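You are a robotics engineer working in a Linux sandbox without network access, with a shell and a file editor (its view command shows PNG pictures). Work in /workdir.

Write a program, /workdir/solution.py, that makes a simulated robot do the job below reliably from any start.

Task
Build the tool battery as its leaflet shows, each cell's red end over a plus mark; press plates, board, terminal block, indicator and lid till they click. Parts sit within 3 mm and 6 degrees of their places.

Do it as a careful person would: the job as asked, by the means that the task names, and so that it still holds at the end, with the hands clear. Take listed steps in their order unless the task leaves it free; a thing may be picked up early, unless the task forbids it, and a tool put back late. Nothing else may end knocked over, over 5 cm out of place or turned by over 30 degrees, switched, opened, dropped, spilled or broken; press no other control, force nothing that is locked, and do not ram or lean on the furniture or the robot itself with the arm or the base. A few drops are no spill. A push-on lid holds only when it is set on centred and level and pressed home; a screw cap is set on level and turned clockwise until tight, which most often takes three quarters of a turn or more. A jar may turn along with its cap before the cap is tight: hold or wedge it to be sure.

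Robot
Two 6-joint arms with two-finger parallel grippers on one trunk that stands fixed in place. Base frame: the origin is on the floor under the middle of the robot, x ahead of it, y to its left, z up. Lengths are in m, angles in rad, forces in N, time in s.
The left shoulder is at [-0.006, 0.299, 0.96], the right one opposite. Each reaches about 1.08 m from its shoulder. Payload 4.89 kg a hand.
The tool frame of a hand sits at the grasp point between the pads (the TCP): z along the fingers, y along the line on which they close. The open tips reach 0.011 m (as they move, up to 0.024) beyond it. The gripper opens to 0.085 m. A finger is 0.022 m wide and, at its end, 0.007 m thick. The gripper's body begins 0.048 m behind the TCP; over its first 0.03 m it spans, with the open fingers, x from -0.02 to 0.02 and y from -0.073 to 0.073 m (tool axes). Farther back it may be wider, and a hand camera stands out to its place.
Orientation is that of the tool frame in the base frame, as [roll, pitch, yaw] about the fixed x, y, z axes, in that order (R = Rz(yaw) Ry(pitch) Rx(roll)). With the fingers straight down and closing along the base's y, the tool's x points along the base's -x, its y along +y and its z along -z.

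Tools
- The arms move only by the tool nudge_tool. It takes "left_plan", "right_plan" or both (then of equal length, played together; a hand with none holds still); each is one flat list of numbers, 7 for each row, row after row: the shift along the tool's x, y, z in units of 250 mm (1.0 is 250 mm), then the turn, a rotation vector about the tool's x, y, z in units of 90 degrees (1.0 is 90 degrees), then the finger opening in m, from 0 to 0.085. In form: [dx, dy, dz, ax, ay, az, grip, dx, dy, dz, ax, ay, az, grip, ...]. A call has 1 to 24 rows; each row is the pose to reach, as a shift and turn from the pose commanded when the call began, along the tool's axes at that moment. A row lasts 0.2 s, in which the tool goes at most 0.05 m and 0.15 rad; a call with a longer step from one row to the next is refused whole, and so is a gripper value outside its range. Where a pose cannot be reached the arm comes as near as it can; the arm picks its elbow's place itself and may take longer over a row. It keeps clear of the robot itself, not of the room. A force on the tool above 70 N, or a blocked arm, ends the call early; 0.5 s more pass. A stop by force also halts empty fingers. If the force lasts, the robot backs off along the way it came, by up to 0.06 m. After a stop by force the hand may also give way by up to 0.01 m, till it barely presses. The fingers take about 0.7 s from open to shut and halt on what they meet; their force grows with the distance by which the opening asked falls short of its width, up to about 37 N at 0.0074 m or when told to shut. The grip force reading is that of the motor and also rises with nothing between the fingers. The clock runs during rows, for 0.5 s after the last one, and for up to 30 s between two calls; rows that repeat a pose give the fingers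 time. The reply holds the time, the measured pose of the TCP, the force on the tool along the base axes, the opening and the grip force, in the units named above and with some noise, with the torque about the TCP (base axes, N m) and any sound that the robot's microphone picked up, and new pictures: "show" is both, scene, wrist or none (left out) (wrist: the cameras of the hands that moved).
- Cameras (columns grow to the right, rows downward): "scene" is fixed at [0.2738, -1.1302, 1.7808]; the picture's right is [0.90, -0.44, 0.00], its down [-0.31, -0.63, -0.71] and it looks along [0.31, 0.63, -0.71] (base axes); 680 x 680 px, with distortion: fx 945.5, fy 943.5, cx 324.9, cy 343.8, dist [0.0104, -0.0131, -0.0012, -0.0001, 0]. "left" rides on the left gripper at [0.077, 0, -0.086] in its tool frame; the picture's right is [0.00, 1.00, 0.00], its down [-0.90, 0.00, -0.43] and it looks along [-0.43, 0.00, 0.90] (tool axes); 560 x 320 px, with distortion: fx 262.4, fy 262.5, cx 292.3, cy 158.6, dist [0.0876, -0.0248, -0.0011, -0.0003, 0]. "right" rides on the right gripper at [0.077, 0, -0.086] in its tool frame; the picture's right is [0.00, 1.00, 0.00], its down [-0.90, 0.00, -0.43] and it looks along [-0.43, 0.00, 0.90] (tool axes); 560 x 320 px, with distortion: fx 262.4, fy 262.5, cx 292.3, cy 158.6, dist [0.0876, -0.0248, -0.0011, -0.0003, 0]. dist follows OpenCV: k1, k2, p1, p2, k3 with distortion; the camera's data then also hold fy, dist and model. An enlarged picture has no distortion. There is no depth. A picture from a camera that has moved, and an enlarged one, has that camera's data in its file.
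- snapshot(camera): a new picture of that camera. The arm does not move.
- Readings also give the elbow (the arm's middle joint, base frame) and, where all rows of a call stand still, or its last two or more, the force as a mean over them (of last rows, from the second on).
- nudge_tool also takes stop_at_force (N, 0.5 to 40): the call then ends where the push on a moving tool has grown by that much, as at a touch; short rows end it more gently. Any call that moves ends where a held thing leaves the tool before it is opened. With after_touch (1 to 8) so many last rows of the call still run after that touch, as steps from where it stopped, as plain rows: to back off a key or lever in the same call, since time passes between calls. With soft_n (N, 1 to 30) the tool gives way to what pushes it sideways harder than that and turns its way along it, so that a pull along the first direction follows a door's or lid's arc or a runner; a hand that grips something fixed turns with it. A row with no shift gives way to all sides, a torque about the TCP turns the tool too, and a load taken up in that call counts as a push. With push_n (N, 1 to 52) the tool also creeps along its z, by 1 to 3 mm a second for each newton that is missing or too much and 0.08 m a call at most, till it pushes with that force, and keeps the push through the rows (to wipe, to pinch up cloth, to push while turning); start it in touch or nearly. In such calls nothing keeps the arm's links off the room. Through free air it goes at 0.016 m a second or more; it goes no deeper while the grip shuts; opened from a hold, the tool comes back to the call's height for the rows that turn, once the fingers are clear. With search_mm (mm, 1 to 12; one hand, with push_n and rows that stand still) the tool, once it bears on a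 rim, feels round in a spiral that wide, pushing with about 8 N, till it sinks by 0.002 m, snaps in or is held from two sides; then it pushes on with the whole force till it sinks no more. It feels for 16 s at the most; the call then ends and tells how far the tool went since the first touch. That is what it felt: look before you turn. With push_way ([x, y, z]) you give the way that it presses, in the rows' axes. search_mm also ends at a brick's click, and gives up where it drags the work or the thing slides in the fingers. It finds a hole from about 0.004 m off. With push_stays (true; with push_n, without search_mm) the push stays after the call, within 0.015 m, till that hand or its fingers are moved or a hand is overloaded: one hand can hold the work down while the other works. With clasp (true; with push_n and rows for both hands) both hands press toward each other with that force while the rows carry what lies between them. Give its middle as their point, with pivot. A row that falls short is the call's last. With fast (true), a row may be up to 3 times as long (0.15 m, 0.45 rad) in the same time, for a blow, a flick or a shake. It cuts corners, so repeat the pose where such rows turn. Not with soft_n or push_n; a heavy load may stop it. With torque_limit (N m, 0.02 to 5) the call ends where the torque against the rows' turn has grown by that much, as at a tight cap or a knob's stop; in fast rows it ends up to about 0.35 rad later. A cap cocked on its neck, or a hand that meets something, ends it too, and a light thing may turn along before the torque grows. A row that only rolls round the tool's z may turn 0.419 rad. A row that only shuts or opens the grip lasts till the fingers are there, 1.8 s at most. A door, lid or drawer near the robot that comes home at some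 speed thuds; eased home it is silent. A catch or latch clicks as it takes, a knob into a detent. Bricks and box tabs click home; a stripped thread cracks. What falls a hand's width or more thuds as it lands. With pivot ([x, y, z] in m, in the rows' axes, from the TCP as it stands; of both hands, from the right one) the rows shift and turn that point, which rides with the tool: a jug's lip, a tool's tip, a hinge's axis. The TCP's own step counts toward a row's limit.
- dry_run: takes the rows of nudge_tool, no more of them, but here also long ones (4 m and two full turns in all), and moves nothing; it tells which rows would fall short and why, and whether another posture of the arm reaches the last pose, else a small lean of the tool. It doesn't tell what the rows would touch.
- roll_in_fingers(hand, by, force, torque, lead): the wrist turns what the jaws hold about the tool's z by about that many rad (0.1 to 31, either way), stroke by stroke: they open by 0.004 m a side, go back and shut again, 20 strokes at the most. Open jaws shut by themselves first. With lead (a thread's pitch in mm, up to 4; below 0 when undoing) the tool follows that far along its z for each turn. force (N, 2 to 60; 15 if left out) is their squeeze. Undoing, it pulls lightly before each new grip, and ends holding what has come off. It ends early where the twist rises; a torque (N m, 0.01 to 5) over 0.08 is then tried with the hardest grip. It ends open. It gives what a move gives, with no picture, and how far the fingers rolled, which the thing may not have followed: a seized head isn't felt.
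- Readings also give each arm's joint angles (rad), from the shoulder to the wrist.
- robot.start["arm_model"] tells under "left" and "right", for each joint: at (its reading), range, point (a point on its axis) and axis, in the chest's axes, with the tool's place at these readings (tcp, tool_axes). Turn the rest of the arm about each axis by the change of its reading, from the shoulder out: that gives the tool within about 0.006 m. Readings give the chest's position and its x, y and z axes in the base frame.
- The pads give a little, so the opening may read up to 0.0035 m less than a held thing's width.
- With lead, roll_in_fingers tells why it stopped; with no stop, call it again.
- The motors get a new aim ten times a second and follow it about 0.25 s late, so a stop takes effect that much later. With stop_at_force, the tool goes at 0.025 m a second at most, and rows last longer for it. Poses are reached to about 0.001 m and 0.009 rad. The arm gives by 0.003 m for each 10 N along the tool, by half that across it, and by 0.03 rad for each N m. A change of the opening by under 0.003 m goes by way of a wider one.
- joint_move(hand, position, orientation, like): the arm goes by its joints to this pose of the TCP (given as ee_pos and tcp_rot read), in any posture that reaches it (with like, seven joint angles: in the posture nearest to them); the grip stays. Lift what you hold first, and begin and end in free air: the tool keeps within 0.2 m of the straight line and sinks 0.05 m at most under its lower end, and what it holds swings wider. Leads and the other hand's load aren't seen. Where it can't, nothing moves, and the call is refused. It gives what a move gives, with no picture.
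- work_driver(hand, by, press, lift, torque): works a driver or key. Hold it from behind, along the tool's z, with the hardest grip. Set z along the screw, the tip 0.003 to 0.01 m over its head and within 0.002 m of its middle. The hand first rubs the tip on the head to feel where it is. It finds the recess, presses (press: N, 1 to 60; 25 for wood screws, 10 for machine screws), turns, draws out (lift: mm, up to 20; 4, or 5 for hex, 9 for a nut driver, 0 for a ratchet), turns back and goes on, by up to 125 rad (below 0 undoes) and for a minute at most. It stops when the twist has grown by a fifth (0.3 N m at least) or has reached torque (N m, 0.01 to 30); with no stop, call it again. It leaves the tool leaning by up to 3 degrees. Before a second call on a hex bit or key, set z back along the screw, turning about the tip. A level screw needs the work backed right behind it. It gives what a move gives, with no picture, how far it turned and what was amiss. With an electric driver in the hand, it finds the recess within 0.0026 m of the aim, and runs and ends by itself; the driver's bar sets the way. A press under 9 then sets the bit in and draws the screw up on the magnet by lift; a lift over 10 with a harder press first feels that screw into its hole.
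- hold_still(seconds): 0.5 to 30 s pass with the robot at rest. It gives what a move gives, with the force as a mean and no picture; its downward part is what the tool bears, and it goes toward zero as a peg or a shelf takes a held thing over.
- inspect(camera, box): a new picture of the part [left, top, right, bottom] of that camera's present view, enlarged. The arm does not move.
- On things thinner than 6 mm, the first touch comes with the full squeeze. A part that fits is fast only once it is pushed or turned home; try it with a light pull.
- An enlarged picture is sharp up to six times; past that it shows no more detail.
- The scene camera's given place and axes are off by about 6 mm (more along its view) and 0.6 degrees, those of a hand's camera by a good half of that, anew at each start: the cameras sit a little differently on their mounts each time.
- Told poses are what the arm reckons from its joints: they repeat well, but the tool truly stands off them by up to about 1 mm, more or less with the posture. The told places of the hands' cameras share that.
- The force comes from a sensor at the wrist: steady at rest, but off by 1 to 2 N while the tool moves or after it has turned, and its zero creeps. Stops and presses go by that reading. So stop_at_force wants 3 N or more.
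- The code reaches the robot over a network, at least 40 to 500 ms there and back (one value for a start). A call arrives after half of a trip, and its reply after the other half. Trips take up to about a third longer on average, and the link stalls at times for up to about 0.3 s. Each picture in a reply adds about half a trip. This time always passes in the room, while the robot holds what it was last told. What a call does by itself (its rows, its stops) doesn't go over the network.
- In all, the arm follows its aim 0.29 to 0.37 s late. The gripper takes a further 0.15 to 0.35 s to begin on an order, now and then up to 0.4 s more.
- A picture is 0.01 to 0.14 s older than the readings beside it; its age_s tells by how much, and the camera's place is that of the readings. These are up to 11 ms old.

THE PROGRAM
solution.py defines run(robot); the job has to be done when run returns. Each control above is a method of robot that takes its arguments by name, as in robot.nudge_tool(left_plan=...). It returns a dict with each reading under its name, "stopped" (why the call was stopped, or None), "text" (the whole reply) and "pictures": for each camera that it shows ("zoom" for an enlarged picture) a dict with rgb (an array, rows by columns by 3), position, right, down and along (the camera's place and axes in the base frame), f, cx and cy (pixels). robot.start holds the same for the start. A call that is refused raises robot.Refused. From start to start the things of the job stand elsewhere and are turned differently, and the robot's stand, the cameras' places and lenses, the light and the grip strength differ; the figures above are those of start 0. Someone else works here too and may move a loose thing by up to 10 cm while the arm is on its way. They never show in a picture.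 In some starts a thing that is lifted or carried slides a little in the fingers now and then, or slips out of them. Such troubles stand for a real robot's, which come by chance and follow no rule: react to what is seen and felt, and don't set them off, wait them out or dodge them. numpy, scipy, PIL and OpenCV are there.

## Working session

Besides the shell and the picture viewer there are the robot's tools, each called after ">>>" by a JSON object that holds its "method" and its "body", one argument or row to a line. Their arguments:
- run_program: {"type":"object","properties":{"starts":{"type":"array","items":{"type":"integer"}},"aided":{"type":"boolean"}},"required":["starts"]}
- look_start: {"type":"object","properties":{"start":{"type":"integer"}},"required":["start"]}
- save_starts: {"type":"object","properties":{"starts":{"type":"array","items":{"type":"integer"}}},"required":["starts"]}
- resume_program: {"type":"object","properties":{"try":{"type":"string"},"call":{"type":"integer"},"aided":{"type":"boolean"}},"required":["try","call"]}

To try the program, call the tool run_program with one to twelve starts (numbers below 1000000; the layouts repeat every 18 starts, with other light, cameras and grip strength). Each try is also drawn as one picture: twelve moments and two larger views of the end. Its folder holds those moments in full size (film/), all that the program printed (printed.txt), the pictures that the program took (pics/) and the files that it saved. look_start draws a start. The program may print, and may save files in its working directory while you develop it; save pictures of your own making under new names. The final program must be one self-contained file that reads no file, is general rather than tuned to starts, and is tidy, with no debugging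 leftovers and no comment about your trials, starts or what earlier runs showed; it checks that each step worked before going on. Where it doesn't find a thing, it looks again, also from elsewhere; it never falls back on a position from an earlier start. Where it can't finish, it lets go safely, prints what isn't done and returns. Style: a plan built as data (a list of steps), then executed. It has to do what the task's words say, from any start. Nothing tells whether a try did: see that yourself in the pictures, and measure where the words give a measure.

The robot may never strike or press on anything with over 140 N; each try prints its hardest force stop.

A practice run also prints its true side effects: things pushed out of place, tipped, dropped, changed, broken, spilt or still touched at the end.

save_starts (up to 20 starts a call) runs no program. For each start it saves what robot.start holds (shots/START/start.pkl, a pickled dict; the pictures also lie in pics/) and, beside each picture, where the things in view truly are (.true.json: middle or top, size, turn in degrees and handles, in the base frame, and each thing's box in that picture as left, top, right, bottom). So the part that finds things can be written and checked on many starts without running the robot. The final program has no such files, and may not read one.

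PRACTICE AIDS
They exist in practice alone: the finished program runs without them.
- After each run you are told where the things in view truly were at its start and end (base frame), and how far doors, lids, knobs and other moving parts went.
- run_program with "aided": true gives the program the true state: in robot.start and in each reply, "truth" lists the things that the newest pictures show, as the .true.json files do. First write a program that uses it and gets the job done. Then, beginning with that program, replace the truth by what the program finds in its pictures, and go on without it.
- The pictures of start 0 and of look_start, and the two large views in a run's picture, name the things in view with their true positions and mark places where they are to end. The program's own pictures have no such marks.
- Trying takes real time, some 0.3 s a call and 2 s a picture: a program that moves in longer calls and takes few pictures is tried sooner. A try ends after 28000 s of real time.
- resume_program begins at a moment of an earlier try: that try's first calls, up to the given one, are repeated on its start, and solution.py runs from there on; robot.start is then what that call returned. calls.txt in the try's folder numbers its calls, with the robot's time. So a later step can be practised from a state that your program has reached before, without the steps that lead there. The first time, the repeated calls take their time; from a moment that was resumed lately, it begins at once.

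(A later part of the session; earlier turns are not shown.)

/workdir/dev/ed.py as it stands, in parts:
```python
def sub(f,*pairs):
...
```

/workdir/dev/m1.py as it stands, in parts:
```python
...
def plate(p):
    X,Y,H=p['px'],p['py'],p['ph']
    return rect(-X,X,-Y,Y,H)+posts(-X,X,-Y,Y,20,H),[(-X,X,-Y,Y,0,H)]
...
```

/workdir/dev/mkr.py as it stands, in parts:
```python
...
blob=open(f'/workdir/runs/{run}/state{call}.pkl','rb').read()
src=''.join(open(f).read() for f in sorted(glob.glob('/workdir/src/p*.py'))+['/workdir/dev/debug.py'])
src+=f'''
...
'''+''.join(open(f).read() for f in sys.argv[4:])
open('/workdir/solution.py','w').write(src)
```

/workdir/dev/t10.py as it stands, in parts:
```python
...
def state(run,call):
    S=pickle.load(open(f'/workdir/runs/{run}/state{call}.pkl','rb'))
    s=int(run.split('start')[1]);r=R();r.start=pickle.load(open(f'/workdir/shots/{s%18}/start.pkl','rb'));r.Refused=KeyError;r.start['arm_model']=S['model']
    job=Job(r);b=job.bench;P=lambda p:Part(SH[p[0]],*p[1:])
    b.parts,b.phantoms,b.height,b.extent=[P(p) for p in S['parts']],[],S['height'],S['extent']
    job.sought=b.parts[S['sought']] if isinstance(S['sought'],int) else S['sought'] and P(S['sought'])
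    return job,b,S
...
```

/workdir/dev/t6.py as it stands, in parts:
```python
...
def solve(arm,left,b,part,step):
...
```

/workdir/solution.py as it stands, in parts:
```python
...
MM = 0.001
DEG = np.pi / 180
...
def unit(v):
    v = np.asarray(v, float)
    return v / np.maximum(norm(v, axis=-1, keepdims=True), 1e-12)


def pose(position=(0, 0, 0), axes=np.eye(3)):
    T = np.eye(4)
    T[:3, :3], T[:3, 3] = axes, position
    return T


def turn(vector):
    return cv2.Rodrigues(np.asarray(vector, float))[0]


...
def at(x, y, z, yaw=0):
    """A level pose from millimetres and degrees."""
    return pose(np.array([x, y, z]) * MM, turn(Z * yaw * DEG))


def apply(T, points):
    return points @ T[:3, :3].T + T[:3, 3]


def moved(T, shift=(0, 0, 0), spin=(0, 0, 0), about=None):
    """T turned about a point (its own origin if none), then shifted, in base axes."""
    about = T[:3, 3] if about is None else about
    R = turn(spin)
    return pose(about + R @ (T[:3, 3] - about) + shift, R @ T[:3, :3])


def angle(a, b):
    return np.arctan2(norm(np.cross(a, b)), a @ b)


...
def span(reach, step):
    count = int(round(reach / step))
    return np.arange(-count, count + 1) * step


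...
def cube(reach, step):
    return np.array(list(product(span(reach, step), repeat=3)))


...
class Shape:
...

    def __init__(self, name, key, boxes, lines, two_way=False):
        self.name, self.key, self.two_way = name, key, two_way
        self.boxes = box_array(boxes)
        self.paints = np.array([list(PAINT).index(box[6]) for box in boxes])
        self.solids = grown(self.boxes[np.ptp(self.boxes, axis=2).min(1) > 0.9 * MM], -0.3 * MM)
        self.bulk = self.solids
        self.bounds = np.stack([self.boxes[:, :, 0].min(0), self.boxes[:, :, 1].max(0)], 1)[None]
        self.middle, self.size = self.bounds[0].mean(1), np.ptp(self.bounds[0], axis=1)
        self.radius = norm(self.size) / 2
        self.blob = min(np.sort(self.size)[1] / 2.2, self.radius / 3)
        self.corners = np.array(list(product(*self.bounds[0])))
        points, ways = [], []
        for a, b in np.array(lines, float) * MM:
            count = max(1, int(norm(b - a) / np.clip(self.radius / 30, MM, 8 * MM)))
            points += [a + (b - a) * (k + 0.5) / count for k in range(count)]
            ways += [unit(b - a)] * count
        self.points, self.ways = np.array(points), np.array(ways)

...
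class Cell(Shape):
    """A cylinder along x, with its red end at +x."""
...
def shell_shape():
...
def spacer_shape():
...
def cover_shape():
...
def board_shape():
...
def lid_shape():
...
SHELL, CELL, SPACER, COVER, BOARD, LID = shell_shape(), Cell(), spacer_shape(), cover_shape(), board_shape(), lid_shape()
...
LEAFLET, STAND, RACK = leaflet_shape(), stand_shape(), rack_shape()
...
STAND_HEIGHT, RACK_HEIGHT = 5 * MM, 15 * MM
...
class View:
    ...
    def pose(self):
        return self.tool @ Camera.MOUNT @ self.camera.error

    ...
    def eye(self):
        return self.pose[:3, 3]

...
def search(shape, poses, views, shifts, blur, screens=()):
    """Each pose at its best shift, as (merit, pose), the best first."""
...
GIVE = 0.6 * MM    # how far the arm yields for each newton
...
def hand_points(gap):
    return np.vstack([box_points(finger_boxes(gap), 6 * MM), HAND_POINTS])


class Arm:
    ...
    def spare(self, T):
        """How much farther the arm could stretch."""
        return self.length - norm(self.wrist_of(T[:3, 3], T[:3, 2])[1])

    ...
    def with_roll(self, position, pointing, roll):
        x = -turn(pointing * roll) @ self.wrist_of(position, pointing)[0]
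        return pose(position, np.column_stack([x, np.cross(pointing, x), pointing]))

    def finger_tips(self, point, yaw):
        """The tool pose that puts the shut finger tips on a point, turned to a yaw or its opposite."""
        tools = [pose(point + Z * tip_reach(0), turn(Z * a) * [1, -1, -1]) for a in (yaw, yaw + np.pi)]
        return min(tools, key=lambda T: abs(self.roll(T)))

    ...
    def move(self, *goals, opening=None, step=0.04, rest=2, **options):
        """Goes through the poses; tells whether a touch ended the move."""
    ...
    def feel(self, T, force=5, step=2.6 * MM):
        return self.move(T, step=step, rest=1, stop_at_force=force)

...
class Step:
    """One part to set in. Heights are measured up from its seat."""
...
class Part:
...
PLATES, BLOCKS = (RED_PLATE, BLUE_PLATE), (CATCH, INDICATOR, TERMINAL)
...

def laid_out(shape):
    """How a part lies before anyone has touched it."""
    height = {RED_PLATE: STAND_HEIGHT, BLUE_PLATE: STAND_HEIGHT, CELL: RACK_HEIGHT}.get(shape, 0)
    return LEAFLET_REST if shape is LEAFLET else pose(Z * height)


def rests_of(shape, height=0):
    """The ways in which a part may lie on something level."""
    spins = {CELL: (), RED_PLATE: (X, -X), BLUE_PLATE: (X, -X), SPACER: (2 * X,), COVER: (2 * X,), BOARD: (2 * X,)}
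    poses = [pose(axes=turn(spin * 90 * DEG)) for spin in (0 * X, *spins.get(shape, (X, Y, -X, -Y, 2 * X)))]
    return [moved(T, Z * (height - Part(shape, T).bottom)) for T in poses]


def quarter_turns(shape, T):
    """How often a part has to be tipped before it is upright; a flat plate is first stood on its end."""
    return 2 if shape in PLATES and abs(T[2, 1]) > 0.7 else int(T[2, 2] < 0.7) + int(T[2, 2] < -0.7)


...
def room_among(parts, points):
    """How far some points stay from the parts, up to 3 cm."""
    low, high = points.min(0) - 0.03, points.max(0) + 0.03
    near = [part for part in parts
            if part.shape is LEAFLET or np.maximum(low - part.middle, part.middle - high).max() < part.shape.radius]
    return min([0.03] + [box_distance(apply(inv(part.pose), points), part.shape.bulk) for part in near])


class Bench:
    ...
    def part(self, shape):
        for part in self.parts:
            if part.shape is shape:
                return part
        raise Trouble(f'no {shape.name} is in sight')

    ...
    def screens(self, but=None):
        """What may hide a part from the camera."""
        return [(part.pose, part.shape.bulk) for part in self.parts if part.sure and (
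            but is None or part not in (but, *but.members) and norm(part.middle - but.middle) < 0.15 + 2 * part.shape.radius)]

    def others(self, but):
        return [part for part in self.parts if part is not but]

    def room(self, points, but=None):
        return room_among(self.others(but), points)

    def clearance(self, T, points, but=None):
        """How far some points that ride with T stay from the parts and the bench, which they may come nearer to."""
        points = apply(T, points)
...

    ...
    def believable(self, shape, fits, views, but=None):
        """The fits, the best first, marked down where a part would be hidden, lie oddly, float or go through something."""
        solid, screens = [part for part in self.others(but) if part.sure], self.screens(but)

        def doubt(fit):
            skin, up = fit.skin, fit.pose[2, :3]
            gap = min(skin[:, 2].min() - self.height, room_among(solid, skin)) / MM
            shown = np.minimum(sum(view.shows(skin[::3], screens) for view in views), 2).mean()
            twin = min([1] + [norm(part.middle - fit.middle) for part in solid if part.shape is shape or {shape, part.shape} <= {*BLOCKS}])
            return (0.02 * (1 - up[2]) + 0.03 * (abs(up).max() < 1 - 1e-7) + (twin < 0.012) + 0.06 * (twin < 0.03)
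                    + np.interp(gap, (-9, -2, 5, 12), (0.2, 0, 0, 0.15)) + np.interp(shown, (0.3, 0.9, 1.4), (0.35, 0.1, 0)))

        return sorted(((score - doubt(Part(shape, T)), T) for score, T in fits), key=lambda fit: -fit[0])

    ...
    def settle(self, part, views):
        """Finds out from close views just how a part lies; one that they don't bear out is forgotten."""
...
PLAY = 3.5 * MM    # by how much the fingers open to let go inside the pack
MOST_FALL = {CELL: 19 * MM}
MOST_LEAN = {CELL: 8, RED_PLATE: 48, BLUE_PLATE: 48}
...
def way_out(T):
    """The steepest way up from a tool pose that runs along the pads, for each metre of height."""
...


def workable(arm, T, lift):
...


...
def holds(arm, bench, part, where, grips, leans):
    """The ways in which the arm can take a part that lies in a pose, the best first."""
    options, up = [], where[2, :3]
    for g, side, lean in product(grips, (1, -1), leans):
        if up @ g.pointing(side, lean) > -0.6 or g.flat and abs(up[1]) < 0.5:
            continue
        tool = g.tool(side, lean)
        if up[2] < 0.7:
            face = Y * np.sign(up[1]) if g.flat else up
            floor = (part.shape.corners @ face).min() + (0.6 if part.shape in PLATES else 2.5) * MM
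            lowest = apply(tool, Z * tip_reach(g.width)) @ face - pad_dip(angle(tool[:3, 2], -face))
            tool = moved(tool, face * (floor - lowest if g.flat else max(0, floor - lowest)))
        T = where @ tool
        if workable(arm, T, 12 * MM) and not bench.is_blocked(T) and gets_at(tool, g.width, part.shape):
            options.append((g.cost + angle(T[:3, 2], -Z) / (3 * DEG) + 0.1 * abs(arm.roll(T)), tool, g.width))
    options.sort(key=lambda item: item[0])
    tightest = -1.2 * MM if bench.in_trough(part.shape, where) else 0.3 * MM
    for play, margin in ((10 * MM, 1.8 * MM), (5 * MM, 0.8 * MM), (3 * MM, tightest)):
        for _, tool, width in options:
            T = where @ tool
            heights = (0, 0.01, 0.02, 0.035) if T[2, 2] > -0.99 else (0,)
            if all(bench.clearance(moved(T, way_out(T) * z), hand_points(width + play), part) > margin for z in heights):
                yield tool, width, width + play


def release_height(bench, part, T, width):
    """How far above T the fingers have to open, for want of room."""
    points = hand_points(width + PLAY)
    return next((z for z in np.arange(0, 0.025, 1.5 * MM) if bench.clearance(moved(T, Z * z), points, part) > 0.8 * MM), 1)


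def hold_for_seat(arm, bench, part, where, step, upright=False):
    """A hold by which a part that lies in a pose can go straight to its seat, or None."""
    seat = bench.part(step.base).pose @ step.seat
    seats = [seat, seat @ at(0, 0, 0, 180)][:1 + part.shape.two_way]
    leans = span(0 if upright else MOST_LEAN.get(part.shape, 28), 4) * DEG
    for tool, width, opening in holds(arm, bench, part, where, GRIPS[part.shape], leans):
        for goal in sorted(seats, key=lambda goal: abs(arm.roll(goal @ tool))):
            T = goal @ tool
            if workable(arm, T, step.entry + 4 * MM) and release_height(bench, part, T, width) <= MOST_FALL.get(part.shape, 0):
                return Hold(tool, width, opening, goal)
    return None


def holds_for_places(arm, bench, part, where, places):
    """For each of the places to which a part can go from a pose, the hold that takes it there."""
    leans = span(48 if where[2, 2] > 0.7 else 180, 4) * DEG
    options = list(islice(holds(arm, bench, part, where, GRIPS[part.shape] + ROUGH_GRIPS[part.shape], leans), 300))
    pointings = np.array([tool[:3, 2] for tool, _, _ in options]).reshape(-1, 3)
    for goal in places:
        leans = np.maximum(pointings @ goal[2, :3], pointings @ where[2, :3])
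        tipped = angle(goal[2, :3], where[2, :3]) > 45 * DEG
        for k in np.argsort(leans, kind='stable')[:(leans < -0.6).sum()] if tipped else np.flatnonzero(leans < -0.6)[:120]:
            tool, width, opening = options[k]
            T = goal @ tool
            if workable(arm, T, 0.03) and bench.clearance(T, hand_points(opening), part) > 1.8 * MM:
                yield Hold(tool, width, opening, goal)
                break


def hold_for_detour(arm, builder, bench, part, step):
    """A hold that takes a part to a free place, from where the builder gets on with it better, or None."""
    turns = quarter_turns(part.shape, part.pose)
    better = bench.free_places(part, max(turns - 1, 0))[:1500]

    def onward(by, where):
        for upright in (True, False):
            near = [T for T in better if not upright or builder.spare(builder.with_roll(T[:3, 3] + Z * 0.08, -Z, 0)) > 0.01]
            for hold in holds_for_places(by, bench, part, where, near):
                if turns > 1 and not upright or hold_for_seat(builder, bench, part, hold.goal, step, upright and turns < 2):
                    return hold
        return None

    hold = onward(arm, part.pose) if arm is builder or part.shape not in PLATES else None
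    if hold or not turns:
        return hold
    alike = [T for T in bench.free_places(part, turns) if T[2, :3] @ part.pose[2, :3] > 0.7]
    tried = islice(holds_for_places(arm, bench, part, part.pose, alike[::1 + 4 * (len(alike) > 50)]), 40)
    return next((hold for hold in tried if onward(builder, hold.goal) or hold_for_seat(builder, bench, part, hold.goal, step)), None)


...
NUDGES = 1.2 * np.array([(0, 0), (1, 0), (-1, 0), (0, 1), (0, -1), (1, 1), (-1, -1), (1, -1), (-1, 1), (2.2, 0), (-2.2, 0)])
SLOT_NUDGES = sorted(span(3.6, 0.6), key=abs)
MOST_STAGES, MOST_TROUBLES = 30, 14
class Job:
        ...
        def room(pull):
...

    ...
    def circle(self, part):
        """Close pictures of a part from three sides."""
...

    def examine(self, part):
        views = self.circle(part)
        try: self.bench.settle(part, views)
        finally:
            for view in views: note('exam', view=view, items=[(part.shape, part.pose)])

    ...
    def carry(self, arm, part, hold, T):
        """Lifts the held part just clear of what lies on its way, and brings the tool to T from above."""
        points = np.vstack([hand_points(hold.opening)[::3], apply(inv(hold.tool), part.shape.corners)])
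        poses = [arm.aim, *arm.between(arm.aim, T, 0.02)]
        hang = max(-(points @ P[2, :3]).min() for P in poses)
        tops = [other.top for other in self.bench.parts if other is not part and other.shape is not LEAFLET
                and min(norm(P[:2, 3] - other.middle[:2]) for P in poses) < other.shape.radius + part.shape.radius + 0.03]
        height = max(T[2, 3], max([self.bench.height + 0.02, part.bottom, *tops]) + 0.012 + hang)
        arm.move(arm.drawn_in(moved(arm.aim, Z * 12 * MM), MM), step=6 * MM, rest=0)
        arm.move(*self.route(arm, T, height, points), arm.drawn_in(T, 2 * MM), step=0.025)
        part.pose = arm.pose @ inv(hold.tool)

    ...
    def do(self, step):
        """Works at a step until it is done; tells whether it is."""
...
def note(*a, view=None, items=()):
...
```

```bash
cd /workdir && sed -n 261,520p src/p7*.py
```

```text
        raise Trouble(f'the {part.shape.name} does not go into its stand')

    def line_up(self, step, part, hold):
        """Hovers over the seat, or beside it with a part that would hide it, and measures the seat anew."""
        arm, bench = self.arm, self.bench
        base, whole = bench.part(step.base), bench.whole_pack()
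        seat = inv(base.pose) @ hold.goal
        clear = whole.top + 0.012 - Part(part.shape, hold.goal).bottom
        hover = moved(hold.goal @ hold.tool, Z * clear)
        if part.shape in (SPACER, COVER, LID):
            hover = moved(hover, hover[:3, 1] * 0.1 * np.sign(hover[:3, 1] @ arm.inward(hover[:3, 3])))
        self.carry(arm, part, hold, hover)
        self.mind_slide(part, hold)
        self.measure(whole, arm.look(whole.corners))
        hold.goal = base.pose @ seat
        arm.move(arm.drawn_in(moved(hold.goal @ hold.tool, Z * clear)), step=0.025, rest=0)

    def sink(self, tool, release):
        """Feels down toward a tool pose, past touches that give way; tells how far above it the hand ends."""
        arm, height = self.arm, np.inf
        for force in (5, 7, 7, 7):
            arm.feel(moved(tool, Z * (release or -4 * MM)), force)
            before, height = height, arm.pose[2, 3] - tool[2, 3]
            note(' in', force, release * 1e3, moved(np.eye(4), (arm.pose - tool)[:3, 3]), arm.force, arm.clicks)
            if arm.clicks or height < release + 2 * MM or height > before - 0.7 * MM:
                break
        return height

    def set_in(self, step, part, hold):
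        """Lowers the part into its seat; where it meets a rim, it tries again a little to one side."""
        self.line_up(step, part, hold)
        arm, height = self.arm, step.entry
        for nudge in NUDGES:
            goal = moved(hold.goal, self.bench.part(step.base).pose[:3, :2] @ nudge * MM)
            for _ in range(3):
                release = min(release_height(self.bench, part, hold.goal @ hold.tool, hold.width), MOST_FALL.get(part.shape, 0))
                arm.arrive(moved(goal @ hold.tool, Z * (max(height, release) + 4 * MM)), step=0.015)
                if not self.mind_slide(part, hold):
                    break
            tool = goal @ hold.tool
            height = self.sink(tool, release)
            if arm.clicks or height < release + 3 * MM:
                break
            arm.rise(4 * MM)
        else:
            raise Trouble(f'the {step.name} does not go in')
        if step.clicks:
            self.push_home(tool)
        self.ease()
        self.let_go(arm, part, hold, PLAY)

    def steepen(self, arm, part):
        """Raises the upper end of a held cell."""
        up = part.pose[:3, 0] * np.sign(part.pose[2, 0])
        turns = [moved(arm.aim, spin=unit(np.cross(up, Z)) * a * DEG, about=part.middle - up * 0.028) for a in (6, 12, 18)]
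        arm.move(*turns, rest=1)

    def detour(self, step, part):
        """Moves a part that can't be set in as it lies to a better place, with whichever arm can."""
        bench = self.bench
        if part.shape in PLATES:
            with suppress(Trouble):
                self.measure(bench.part(STAND), *self.circle(bench.part(STAND)), reach=0.012, twist=8 * DEG)
        for arm in (self.arm, self.helper):
            hold = hold_for_detour(arm, self.arm, bench, part, step)
            if hold:
                note(' bring', arm.side, part.pose, hold.tool, hold.goal)
                tipped, wedged = part.pose[2, 2] < 0.99, bench.wedged(part)
                self.take(arm, part, hold)
                if wedged:
                    self.steepen(arm, part)
                self.set_down(arm, part, hold)
                part.sure = not tipped
                return self.park(self.helper)
        self.shove(part)

    def shove(self, part):
        """Pushes a part that leaves the fingers no room into the open."""
        arm, self.bench.blocked = self.arm, []
        tool, shift = way_to_shove(arm, self.bench, part)
        note(' drag', part.pose, tool, shift * 1e3)
        self.travel(arm, self.bench.clear_above(tool, 0, 0.02), 0)
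        arm.feel(moved(tool, -Z * 3 * MM), 3, 4 * MM)
        arm.arrive(moved(arm.aim, Z * (arm.pose[2, 3] - arm.aim[2, 3] + 0.3 * MM)))
        note(' d1', arm.pose, arm.force)
        start = arm.pose
        arm.feel(moved(arm.aim, shift), 12, 5 * MM)
        note(' d3', arm.pose, arm.force)
        part.pose, part.sure = moved(part.pose, (arm.pose - start)[:3, 3]), False
        arm.move(moved(arm.aim, Z * 0.02 - 4 * MM * unit(shift)), rest=1)
        self.hunt(part.shape, part.middle)

    def push_home(self, tool):
        arm = self.arm
        for force in (12, 22, 34):
            if not arm.clicks:
                touched = arm.feel(moved(tool, -Z * (2 * MM + GIVE * force)), force)
                note(' push', force, touched, inv(tool) @ arm.pose, arm.force, arm.clicks)

    def ease(self):
        """Takes back a push that is still on."""
        arm = self.arm
        if arm.force[2] > 3:
            arm.rise(max(MM, arm.pose[2, 3] - arm.aim[2, 3] - MM))

    def press(self, step, part):
        """Presses a part into its seat with the shut finger tips; a wedged cell is pressed at its upper end."""
        arm, seat = self.arm, self.seat(step)
        point, force = apply(seat, np.array(step.press) * MM), 6
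        if self.bench.wedged(part):
            along = unit(part.pose[:3, 0] * [1, 1, 0]) * np.sign(part.pose[2, 0])
            point, force = part.middle + along * 0.018 + Z * (part.bottom + 0.018 - part.middle[2]), 22
        tool = arm.finger_tips(point, np.arctan2(seat[1, 1], seat[0, 1]))
        self.travel(arm, moved(tool, Z * (part.top - tool[2, 3] + 0.032)), 0)
        arm.feel(moved(tool, -Z * (2 * MM + GIVE * force)), force)
        note(' press', inv(tool) @ arm.pose, arm.force, arm.clicks)
        if step.clicks and arm.pose[2, 3] - tool[2, 3] < 5 * MM:
            self.push_home(tool)
        self.ease()
        arm.rise(0.02)
        part.pose = seat

    def check(self, step, part):
        """Looks whether the part lies in its seat."""
        arm, pack = self.arm, self.bench.whole_pack(part)
        crown = Part(SHELL, moved(pack.pose, Z * (part.top - self.bench.part(SHELL).top)))
        view = self.overlook(crown, arm.with_roll(pack.middle, -Z, arm.roll(arm.aim))[:3, :3], 0.085)
        if part.shape not in (COVER, LID):
            self.measure(pack, view)
        self.measure(part, view)
        note(' off', *np.array(self.off_seat(step, part)) / [MM, MM, DEG])
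        if not self.in_seat(step, part):
            raise Trouble(f'the {step.name} is not in its seat')
        if step.clicks and not arm.clicks:
            raise Trouble(f'the {step.name} has not clicked')

    # ------------------------------------------------------------ carrying out the plan

    def attempt(self, step):
        """Takes a step's part one stage on; tells whether the step is then done."""
        arm = self.arm
        part = self.sought = self.choose(step)
        while not part.sure:
            self.examine(part)
            part = self.sought = self.choose(step)
        if self.in_seat(step, part) and (arm.clicks or not step.clicks):
            part.pose = self.seat(step)
        elif self.wants_pressing(step, part) and not self.pressed:
            self.pressed = True
            self.press(step, part)
        elif len(self.bench.blocked) > 3:
            self.shove(part)
            return False
        else:
            self.pressed = False
            hold = hold_for_seat(arm, self.bench, part, part.pose, step)
            if not hold or self.bench.wedged(part):
                self.detour(step, part)
                return False
            note(' hold', hold.tool)
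            self.take(arm, part, hold)
            self.size_up(part, hold)
            self.set_in(step, part, hold)
            if step.clicks and not arm.clicks:
                self.press(step, part)
        self.check(step, part)
        part.built = True
        if part.shape not in (COVER, BOARD):
            part.pose = self.seat(step)
        return True

    def empty_hands(self):
        """Puts back what a hand holds; failing that, sets it down where it is."""
        in_hand, self.in_hand = self.in_hand, None
        if in_hand:
            arm, hold, hold.goal = in_hand
            note(' recover', arm.pose, arm.gap * 1e3, extra(arm))
            if hold.matches(arm.gap):
                with suppress(*self.troubles):
                    self.set_down(arm, self.sought, hold)
        for arm in (self.helper, self.arm):
            if arm.opening == 0 and arm.gap > 1.5 * MM:
                with suppress(*self.troubles):
                    arm.feel(moved(arm.aim, Z * (self.bench.height + 0.03 - arm.aim[2, 3])), 4, 5 * MM)
                arm.set_fingers(arm.gap + 6 * MM)

    def recover(self, step):
        """Empties the hands, and finds out where things now lie."""
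        bench, part = self.bench, self.sought
        points = [part.middle] if part in bench.parts else []
        if self.in_hand:
            arm, hold, origin = self.in_hand
            points, self.leads = [], [bench.part(SHELL).middle, origin[:3, 3]]
            if not hold.matches(arm.gap):
                self.leads, bench.phantoms = [arm.pose[:3, 3], *self.leads], []
        self.empty_hands()
        self.park(self.helper)
        with suppress(Trouble):
            self.arm.rise(0.03)
        bench.parts = bench.others(part)
        self.seek(step.shape, points + self.leads)

    def do(self, step):
        """Works at a step until it is done; tells whether it is."""
        self.arm.clicks, self.pressed, self.leads, self.bench.blocked = 0, False, [], []
        troubles, troubled = 0, False
        for _ in range(MOST_STAGES):
            try:
                if troubled:
                    self.recover(step)
                self.sought, troubled = None, False
                if self.attempt(step):
                    return True
            except self.troubles as trouble:
                print(f'{step.name}: {trouble}')
                note('TROUBLE', step.name, trouble, f'call{_calls[0]}')
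                troubles, troubled = troubles + 1, True
                if troubles == MOST_TROUBLES:
                    break
        return False

    def prepare(self):
        for _ in range(4):
            try:
                self.survey()
                return True
            except self.troubles as trouble:
                print(f'survey: {trouble}')
        return False

    def finish(self):
        with suppress(*self.troubles):
            self.empty_hands()
        for arm in (self.helper, self.arm):
            with suppress(*self.troubles):
                self.park(arm)


def run(robot):
    job, steps = Job(robot), list(PLAN)
    if job.prepare():
        while steps and (note('==', steps[0].name, job.arm.reply['time']) or job.do(steps[0])):
            steps.pop(0)
    job.finish()
    print('Not done: ' + ', '.join(step.name for step in steps) if steps else 'The battery is built.')
```

```bash
cd /workdir && cp -r src src_bak_ctx4 && python3 -c "
import importlib
for m in ('black','pyflakes','pycodestyle','yapf','autopep8','pylint','ruff'):
    try: importlib.import_module(m); print(m,'ok')
    except Exception as e: print(m,'no')
"; cat dev/ed.py; grep -n "note(\|extra(\|_calls" src/*.py | wc -l; awk 'length>120 && !/note\(/ {print FILENAME":"FNR":"length": "$0}' src/*.py
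```

```text
black no
pyflakes no
pycodestyle no
yapf no
autopep8 no
pylint no
ruff no
def sub(f,*pairs):
    p='/workdir/src/'+__import__('glob').glob('/workdir/src/'+f+'*')[0].split('/')[-1]
    s=open(p).read()
    for a,b in zip(pairs[::2],pairs[1::2]):
        if isinstance(a,tuple):
            i=s.index(a[0]);j=s.index(a[1],i) if a[1] else len(s);s=s[:i]+b+s[j:]
        else:
            assert s.count(a)==1,(s.count(a),a)
            s=s.replace(a,b)
    open(p,'w').write(s)
28
src/p2_shapes.py:248:121: SHELL, CELL, SPACER, COVER, BOARD, LID = shell_shape(), Cell(), spacer_shape(), cover_shape(), board_shape(), lid_shape()
src/p3_vision.py:56:121:         return (pixels[..., 0] > 2) & (pixels[..., 1] > 2) & (pixels[..., 0] < columns - 3) & (pixels[..., 1] < rows - 3)
src/p3_vision.py:176:123:         step = -np.linalg.solve(slope.T @ (slope * w[:, None]) + np.diag(prior), slope.T @ (w * now) + prior * state[free])
src/p3_vision.py:219:124:     poses = [moved(T, spin=Z * a, about=apply(T, shape.middle)) for a in span(twist, min(twist, 1.5 * step / shape.radius))]
src/p3_vision.py:308:121:     """Points over the bench where two or more pictures show a paint, the likeliest first; twins are known to bear it."""
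src/p3_vision.py:329:125:     turns = [turn(Z * yaw * DEG) @ turn(tilt * DEG) for tilt in tilts for yaw in range(0, 180 if shape.two_way else 360, 15)]
src/p3_vision.py:330:126:     rough = search(shape, [pose(spot - R @ shape.middle, R) for R in turns], views, cube(3 * step, step), 0.7 * step, screens)
src/p5_plan.py:17:126:     return [Step(f'{layer} cell {slot + 3}', CELL, SHELL, at(22 * slot, 0, height, 90 if slot % 2 else -90), entry, (0, 0, 9))
src/p6_bench.py:40:140: STAND_SEATS = [at(0, y, 5, yaw) @ way for way in (np.eye(4), *(pose([-19.5 * MM * k, 0, 56 * MM], turn(Y * k * 90 * DEG)) for k in (1, -1)))
src/p6_bench.py:109:126:             but is None or part not in (but, *but.members) and norm(part.middle - but.middle) < 0.15 + 2 * part.shape.radius)]
src/p6_bench.py:128:125:         return any(norm((T - P)[:3, 3]) < 8 * MM and angle(T[:3, 2], P[:3, 2]) < 10 * DEG and abs(T[:3, 1] @ P[:3, 1]) > 0.98
src/p6_bench.py:140:122:         return shape in PLATES and abs(T[2, 1]) < 0.1 and abs(Part(shape, T).bottom - self.height - STAND_HEIGHT) < 2 * MM
src/p6_bench.py:146:123:         """The fits, the best first, marked down where a part would be hidden, lie oddly, float or go through something."""
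src/p6_bench.py:153:139:             twin = min([1] + [norm(part.middle - fit.middle) for part in solid if part.shape is shape or {shape, part.shape} <= {*BLOCKS}])
src/p6_bench.py:155:125:                     + np.interp(gap, (-9, -2, 5, 12), (0.2, 0, 0, 0.15)) + np.interp(shown, (0.3, 0.9, 1.4), (0.35, 0.1, 0)))
src/p6_bench.py:170:122:         """Adds the missing parts of a shape that the pictures show, as laid out or lying about as in one of the rests."""
src/p6_bench.py:176:126:             known = [part for part in self.parts + self.phantoms if part.shape is shape or part.sure and part.shape in BLOCKS]
src/p6_bench.py:246:121:             middle = np.mean([apply(plate.pose, Y * 0.02 * (len(plates) < 2) - Z * STAND_HEIGHT) for plate in plates], 0)
src/p6_bench.py:275:128:         for rest, yaw in product([T for T in rests_of(shape) if quarter_turns(shape, T) == turns], np.arange(0, 360, 15) * DEG):
src/p6_bench.py:343:121:             if all(bench.clearance(moved(T, way_out(T) * z), hand_points(width + play), part) > margin for z in heights):
src/p6_bench.py:350:123:     return next((z for z in np.arange(0, 0.025, 1.5 * MM) if bench.clearance(moved(T, Z * z), points, part) > 0.8 * MM), 1)
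src/p6_bench.py:361:127:             if workable(arm, T, step.entry + 4 * MM) and release_height(bench, part, T, width) <= MOST_FALL.get(part.shape, 0):
src/p6_bench.py:374:123:         for k in np.argsort(leans, kind='stable')[:(leans < -0.6).sum()] if tipped else np.flatnonzero(leans < -0.6)[:120]:
src/p6_bench.py:389:124:             near = [T for T in better if not upright or builder.spare(builder.with_roll(T[:3, 3] + Z * 0.08, -Z, 0)) > 0.01]
src/p6_bench.py:391:124:                 if turns > 1 and not upright or hold_for_seat(builder, bench, part, hold.goal, step, upright and turns < 2):
src/p6_bench.py:400:133:     return next((hold for hold in tried if onward(builder, hold.goal) or hold_for_seat(builder, bench, part, hold.goal, step)), None)
src/p6_bench.py:412:123:         tools = (arm.finger_tips(tips - way * back, np.arctan2(way[0], -way[1])) for back in np.arange(0.012, 0.2, 3 * MM))
src/p6_bench.py:416:135:             if not workable(arm, T, 0.02) or bench.room(apply(T, fingers), part) < 1.5 * MM or room_among(fixed, core + shift) < least:
src/p7_job.py:7:124: NUDGES = 1.2 * np.array([(0, 0), (1, 0), (-1, 0), (0, 1), (0, -1), (1, 1), (-1, -1), (1, -1), (-1, 1), (2.2, 0), (-2.2, 0)])
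src/p7_job.py:89:128:         """Looks round a point from three sides for whatever has left its place; tells whether a shape's parts are all known."""
src/p7_job.py:160:121:         """The loose part for a step: one that lies on the pack, else one that the wrist can turn only this way round."""
src/p7_job.py:239:122:                 and min(norm(P[:2, 3] - other.middle[:2]) for P in poses) < other.shape.radius + part.shape.radius + 0.03]
src/p7_job.py:296:128:                 release = min(release_height(self.bench, part, hold.goal @ hold.tool, hold.width), MOST_FALL.get(part.shape, 0))
src/p7_job.py:315:123:         turns = [moved(arm.aim, spin=unit(np.cross(up, Z)) * a * DEG, about=part.middle - up * 0.028) for a in (6, 12, 18)]
```

```bash
cd /workdir/dev && cat > tidy1.py <<'EOF'
from ed import sub
sub('p2', """SHELL, CELL, SPACER, COVER, BOARD, LID = shell_shape(), Cell(), spacer_shape(), cover_shape(), board_shape(), lid_shape()
""", """SHELL, CELL, SPACER = shell_shape(), Cell(), spacer_shape()
COVER, BOARD, LID = cover_shape(), board_shape(), lid_shape()
""")
sub('p3', """        return (pixels[..., 0] > 2) & (pixels[..., 1] > 2) & (pixels[..., 0] < columns - 3) & (pixels[..., 1] < rows - 3)
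""", """        across, down = pixels[..., 0], pixels[..., 1]
        return (across > 2) & (down > 2) & (across < columns - 3) & (down < rows - 3)
""",
"""        step = -np.linalg.solve(slope.T @ (slope * w[:, None]) + np.diag(prior), slope.T @ (w * now) + prior * state[free])
""", """        stiffness = slope.T @ (slope * w[:, None]) + np.diag(prior)
        step = -np.linalg.solve(stiffness, slope.T @ (w * now) + prior * state[free])
""",
"""    poses = [moved(T, spin=Z * a, about=apply(T, shape.middle)) for a in span(twist, min(twist, 1.5 * step / shape.radius))]
""", """    yaws = span(twist, min(twist, 1.5 * step / shape.radius))
    poses = [moved(T, spin=Z * a, about=apply(T, shape.middle)) for a in yaws]
""",
'''    """Points over the bench where two or more pictures show a paint, the likeliest first; twins are known to bear it."""
''', '''    """Points where two or more pictures show a paint, the likeliest first; twins are parts known to bear it."""
''',
"""    turns = [turn(Z * yaw * DEG) @ turn(tilt * DEG) for tilt in tilts for yaw in range(0, 180 if shape.two_way else 360, 15)]
    rough = search(shape, [pose(spot - R @ shape.middle, R) for R in turns], views, cube(3 * step, step), 0.7 * step, screens)
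""", """    yaws = range(0, 180 if shape.two_way else 360, 15)
    turns = [turn(Z * yaw * DEG) @ turn(tilt * DEG) for tilt in tilts for yaw in yaws]
    poses = [pose(spot - R @ shape.middle, R) for R in turns]
    rough = search(shape, poses, views, cube(3 * step, step), 0.7 * step, screens)
""")
sub('p5', """    return [Step(f'{layer} cell {slot + 3}', CELL, SHELL, at(22 * slot, 0, height, 90 if slot % 2 else -90), entry, (0, 0, 9))
            for slot in range(-2, 3)]
""", """    seats = [at(22 * slot, 0, height, 90 if slot % 2 else -90) for slot in range(-2, 3)]
    return [Step(f'{layer} cell {k}', CELL, SHELL, seat, entry, (0, 0, 9)) for k, seat in enumerate(seats, 1)]
""")
sub('p6', ("STAND_SEATS = [", "\n\n\ndef laid_out"),
"""ON_END = [pose([-19.5 * MM * k, 0, 56 * MM], turn(Y * k * 90 * DEG)) for k in (1, -1)]
STAND_SEATS = [at(0, y, 5, yaw) @ way for way in (np.eye(4), *ON_END) for y in (-20, 20) for yaw in (0, 180)]""",
"""        return [(part.pose, part.shape.bulk) for part in self.parts if part.sure and (
            but is None or part not in (but, *but.members) and norm(part.middle - but.middle) < 0.15 + 2 * part.shape.radius)]
""", """        def near(part):
            return part not in (but, *but.members) and norm(part.middle - but.middle) < 0.15 + 2 * part.shape.radius

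        return [(part.pose, part.shape.bulk) for part in self.parts if part.sure and (but is None or near(part))]
""",
"""        return any(norm((T - P)[:3, 3]) < 8 * MM and angle(T[:3, 2], P[:3, 2]) < 10 * DEG and abs(T[:3, 1] @ P[:3, 1]) > 0.98
                   for P in self.blocked)
""", """        return any(norm((T - P)[:3, 3]) < 8 * MM and angle(T[:3, 2], P[:3, 2]) < 10 * DEG
                   and abs(T[:3, 1] @ P[:3, 1]) > 0.98 for P in self.blocked)
""",
"""        return shape in PLATES and abs(T[2, 1]) < 0.1 and abs(Part(shape, T).bottom - self.height - STAND_HEIGHT) < 2 * MM
""", """        foot = Part(shape, T).bottom - self.height
        return shape in PLATES and abs(T[2, 1]) < 0.1 and abs(foot - STAND_HEIGHT) < 2 * MM
""",
'''        """The fits, the best first, marked down where a part would be hidden, lie oddly, float or go through something."""
''', '''        """The fits, the best first, marked down where a part would be hidden, lie oddly, float or pierce another."""
''',
"""        solid, screens = [part for part in self.others(but) if part.sure], self.screens(but)
""", """        solid, screens = [part for part in self.others(but) if part.sure], self.screens(but)
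        alike = [part for part in solid if part.shape is shape or {shape, part.shape} <= {*BLOCKS}]
""",
"""            twin = min([1] + [norm(part.middle - fit.middle) for part in solid if part.shape is shape or {shape, part.shape} <= {*BLOCKS}])
""", """            twin = min([1] + [norm(part.middle - fit.middle) for part in alike])
""",
"""                    + np.interp(gap, (-9, -2, 5, 12), (0.2, 0, 0, 0.15)) + np.interp(shown, (0.3, 0.9, 1.4), (0.35, 0.1, 0)))
""", """                    + np.interp(gap, (-9, -2, 5, 12), (0.2, 0, 0, 0.15))
                    + np.interp(shown, (0.3, 0.9, 1.4), (0.35, 0.1, 0)))
""",
'''        """Adds the missing parts of a shape that the pictures show, as laid out or lying about as in one of the rests."""
''', '''        """Adds the missing parts of a shape that the pictures show, as laid out or lying as in one of the rests."""
''',
"""            known = [part for part in self.parts + self.phantoms if part.shape is shape or part.sure and part.shape in BLOCKS]
""", """            known = [part for part in self.parts + self.phantoms
                     if part.shape is shape or part.sure and part.shape in BLOCKS]
""",
"""            middle = np.mean([apply(plate.pose, Y * 0.02 * (len(plates) < 2) - Z * STAND_HEIGHT) for plate in plates], 0)
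""", """            offset = Y * 0.02 * (len(plates) < 2) - Z * STAND_HEIGHT
            middle = np.mean([apply(plate.pose, offset) for plate in plates], 0)
""",
"""        for rest, yaw in product([T for T in rests_of(shape) if quarter_turns(shape, T) == turns], np.arange(0, 360, 15) * DEG):
""", """        rests = [T for T in rests_of(shape) if quarter_turns(shape, T) == turns]
        for rest, yaw in product(rests, np.arange(0, 360, 15) * DEG):
""",
"""            T = where @ tool
            heights = (0, 0.01, 0.02, 0.035) if T[2, 2] > -0.99 else (0,)
            if all(bench.clearance(moved(T, way_out(T) * z), hand_points(width + play), part) > margin for z in heights):
""", """            T, hand = where @ tool, hand_points(width + play)
            heights = (0, 0.01, 0.02, 0.035) if T[2, 2] > -0.99 else (0,)
            if all(bench.clearance(moved(T, way_out(T) * z), hand, part) > margin for z in heights):
""",
"""    points = hand_points(width + PLAY)
    return next((z for z in np.arange(0, 0.025, 1.5 * MM) if bench.clearance(moved(T, Z * z), points, part) > 0.8 * MM), 1)
""", """    hand, heights = hand_points(width + PLAY), np.arange(0, 0.025, 1.5 * MM)
    return next((z for z in heights if bench.clearance(moved(T, Z * z), hand, part) > 0.8 * MM), 1)
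""",
"""    leans = span(0 if upright else MOST_LEAN.get(part.shape, 28), 4) * DEG
""", """    leans, fall = span(0 if upright else MOST_LEAN.get(part.shape, 28), 4) * DEG, MOST_FALL.get(part.shape, 0)
""",
"""release_height(bench, part, T, width) <= MOST_FALL.get(part.shape, 0):""", """release_height(bench, part, T, width) <= fall:""",
"""        tipped = angle(goal[2, :3], where[2, :3]) > 45 * DEG
        for k in np.argsort(leans, kind='stable')[:(leans < -0.6).sum()] if tipped else np.flatnonzero(leans < -0.6)[:120]:
""", """        tipped, steep = angle(goal[2, :3], where[2, :3]) > 45 * DEG, np.flatnonzero(leans < -0.6)
        for k in steep[np.argsort(leans[steep], kind='stable')] if tipped else steep[:120]:
""",
("    def onward(by, where):", "    hold = onward(arm"),
"""    def handy(T):
        return builder.spare(builder.with_roll(T[:3, 3] + Z * 0.08, -Z, 0)) > 0.01

    def ready(T, upright=False):
        return hold_for_seat(builder, bench, part, T, step, upright)

    def onward(by, where):
        for upright in (True, False):
            for hold in holds_for_places(by, bench, part, where, [T for T in better if not upright or handy(T)]):
                if turns > 1 and not upright or ready(hold.goal, upright and turns < 2):
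                    return hold
        return None

""",
"""if onward(builder, hold.goal) or hold_for_seat(builder, bench, part, hold.goal, step)), None)""",
"""if onward(builder, hold.goal) or ready(hold.goal)), None)""",
"""        tools = (arm.finger_tips(tips - way * back, np.arctan2(way[0], -way[1])) for back in np.arange(0.012, 0.2, 3 * MM))
""", """        yaw = np.arctan2(way[0], -way[1])
        tools = (arm.finger_tips(tips - way * back, yaw) for back in np.arange(0.012, 0.2, 3 * MM))
""",
"""            if not workable(arm, T, 0.02) or bench.room(apply(T, fingers), part) < 1.5 * MM or room_among(fixed, core + shift) < least:
""", """            if (not workable(arm, T, 0.02) or bench.room(apply(T, fingers), part) < 1.5 * MM
                    or room_among(fixed, core + shift) < least):
""")
sub('p7', ("NUDGES = 1.2", "SLOT_NUDGES ="), """NUDGES = 1.2 * np.array([(0, 0), (1, 0), (-1, 0), (0, 1), (0, -1), (1, 1), (-1, -1), (1, -1), (-1, 1),
                         (2.2, 0), (-2.2, 0)])
""",
'''        """Looks round a point from three sides for whatever has left its place; tells whether a shape's parts are all known."""
''', '''        """Looks round a point from three sides for what has moved; tells whether a shape's parts are all known."""
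''',
'''        """The loose part for a step: one that lies on the pack, else one that the wrist can turn only this way round."""
''', '''        """The loose part for a step: one lying on the pack, else one that the wrist can turn only this way round."""
''',
"""        tops = [other.top for other in self.bench.parts if other is not part and other.shape is not LEAFLET
                and min(norm(P[:2, 3] - other.middle[:2]) for P in poses) < other.shape.radius + part.shape.radius + 0.03]
""", """        berth = part.shape.radius + 0.03
        tops = [other.top for other in self.bench.others(part) if other.shape is not LEAFLET
                and min(norm(P[:2, 3] - other.middle[:2]) for P in poses) < other.shape.radius + berth]
""",
"""        arm, height = self.arm, step.entry
""", """        arm, height, fall = self.arm, step.entry, MOST_FALL.get(part.shape, 0)
""",
"""hold.width), MOST_FALL.get(part.shape, 0))""", """hold.width), fall)""",
"""        turns = [moved(arm.aim, spin=unit(np.cross(up, Z)) * a * DEG, about=part.middle - up * 0.028) for a in (6, 12, 18)]
        arm.move(*turns, rest=1)
""", """        axis, foot = unit(np.cross(up, Z)), part.middle - up * 0.028
        arm.move(*(moved(arm.aim, spin=axis * a * DEG, about=foot) for a in (6, 12, 18)), rest=1)
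""",
"""                touched = arm.feel(moved(tool, -Z * (2 * MM + GIVE * force)), force)
                note(' push', force, touched, inv(tool)""", """                arm.feel(moved(tool, -Z * (2 * MM + GIVE * force)), force)
                note(' push', force, inv(tool)""")
EOF
python3 tidy1.py && cat > ../mkfinal.py <<'EOF'
import glob, re, ast, builtins
s = ''.join(open(f).read() for f in sorted(glob.glob('/workdir/src/p*.py')))
def once(a, b):
    global s
    assert s.count(a) == 1, a
    s = s.replace(a, b)
once("""        views = self.circle(part)
        try: self.bench.settle(part, views)
        finally:
""", """        self.bench.settle(part, self.circle(part))
""")
once("(note('==', steps[0].name, job.arm.reply['time']) or job.do(steps[0]))", "job.do(steps[0])")
s = re.sub(r"(?m)^ *(for view in views: |if found: )?note\(.*\n", '', s)
assert not re.search(r'\bnote\(|\bextra\(|_calls', s)
tree = ast.parse(s)
open('/workdir/solution.py', 'w').write(s)
for k, l in enumerate(s.split('\n'), 1):
    if len(l) > 120 or l != l.rstrip(): print('long', k, l)
# unused / undefined names
loads = {n.id for n in ast.walk(tree) if isinstance(n, ast.Name) and isinstance(n.ctx, ast.Load)}
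attrs = {n.attr for n in ast.walk(tree) if isinstance(n, ast.Attribute) and isinstance(n.ctx, ast.Load)}
stores = {n.id for n in ast.walk(tree) if isinstance(n, ast.Name) and isinstance(n.ctx, ast.Store)}
defs = {n.name for n in ast.walk(tree) if isinstance(n, (ast.FunctionDef, ast.ClassDef))}
args = {n.arg for n in ast.walk(tree) if isinstance(n, ast.arg)} | {n.name for n in ast.walk(tree) if isinstance(n, ast.ExceptHandler)}
imps = {(a.asname or a.name) for n in ast.walk(tree) if isinstance(n, (ast.Import, ast.ImportFrom)) for a in n.names}
print('undefined', loads - stores - defs - args - imps - set(dir(builtins)))
print('unused', (stores | defs | imps) - loads - attrs - {'_', '__init__', 'run'})
print('unused attrs', {n.attr for n in ast.walk(tree) if isinstance(n, ast.Attribute) and isinstance(n.ctx, ast.Store)} - attrs)
for f in ast.walk(tree):
    if isinstance(f, ast.FunctionDef):
        L = {n.id for n in ast.walk(f) if isinstance(n, ast.Name) and isinstance(n.ctx, ast.Load)}
        S = {n.id for n in ast.walk(f) if isinstance(n, ast.Name) and isinstance(n.ctx, ast.Store)} | {a.arg for a in f.args.args}
        if S - L - {'_', 'self'}: print('unused in', f.name, S - L - {'_', 'self'})
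print(len(s.split('\n')), 'lines')
EOF
cd .. && python3 mkfinal.py && python3 -c "import solution; print([s.name for s in solution.PLAN])" && grep -n "^# ---" -B3 solution.py | head -50
```

```text
undefined set()
unused set()
unused attrs set()
1935 lines
['red plate', 'blue plate', 'lower cell 1', 'lower cell 2', 'lower cell 3', 'lower cell 4', 'lower cell 5', 'spacer', 'upper cell 1', 'upper cell 2', 'upper cell 3', 'upper cell 4', 'upper cell 5', 'cover', 'board', 'catch', 'terminal block', 'indicator', 'lid']
23-X, Y, Z = np.eye(3)
24-
25-
26:# ---------------------------------------------------------------- geometry
--
123-    return np.vstack(points)
124-
125-
126:# ---------------------------------------------------------------- the parts' shapes, in millimetres
--
386-STAND_HEIGHT, RACK_HEIGHT = 5 * MM, 15 * MM
387-
388-
389:# ---------------------------------------------------------------- seeing
--
744-    return best([fit] + closely(fit[1] @ T for T in LOOKALIKES.get(shape, ()) if rest[2, 2] > 0.9))
745-
746-
747:# ---------------------------------------------------------------- the arms
--
908-        return self.drawn_in(self.with_roll(T[:3, 3], T[:3, 2], roll))
909-
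910-
911:# ---------------------------------------------------------------- the plan
--
1011-}
1012-
1013-
1014:# ---------------------------------------------------------------- what lies where
--
1298-        return [T for _, T in sorted(places, key=lambda item: item[0])]
1299-
1300-
1301:# ---------------------------------------------------------------- choosing a hold
--
1448-    return best(ways)[1:]
1449-
1450-
1451:# ---------------------------------------------------------------- the job
```

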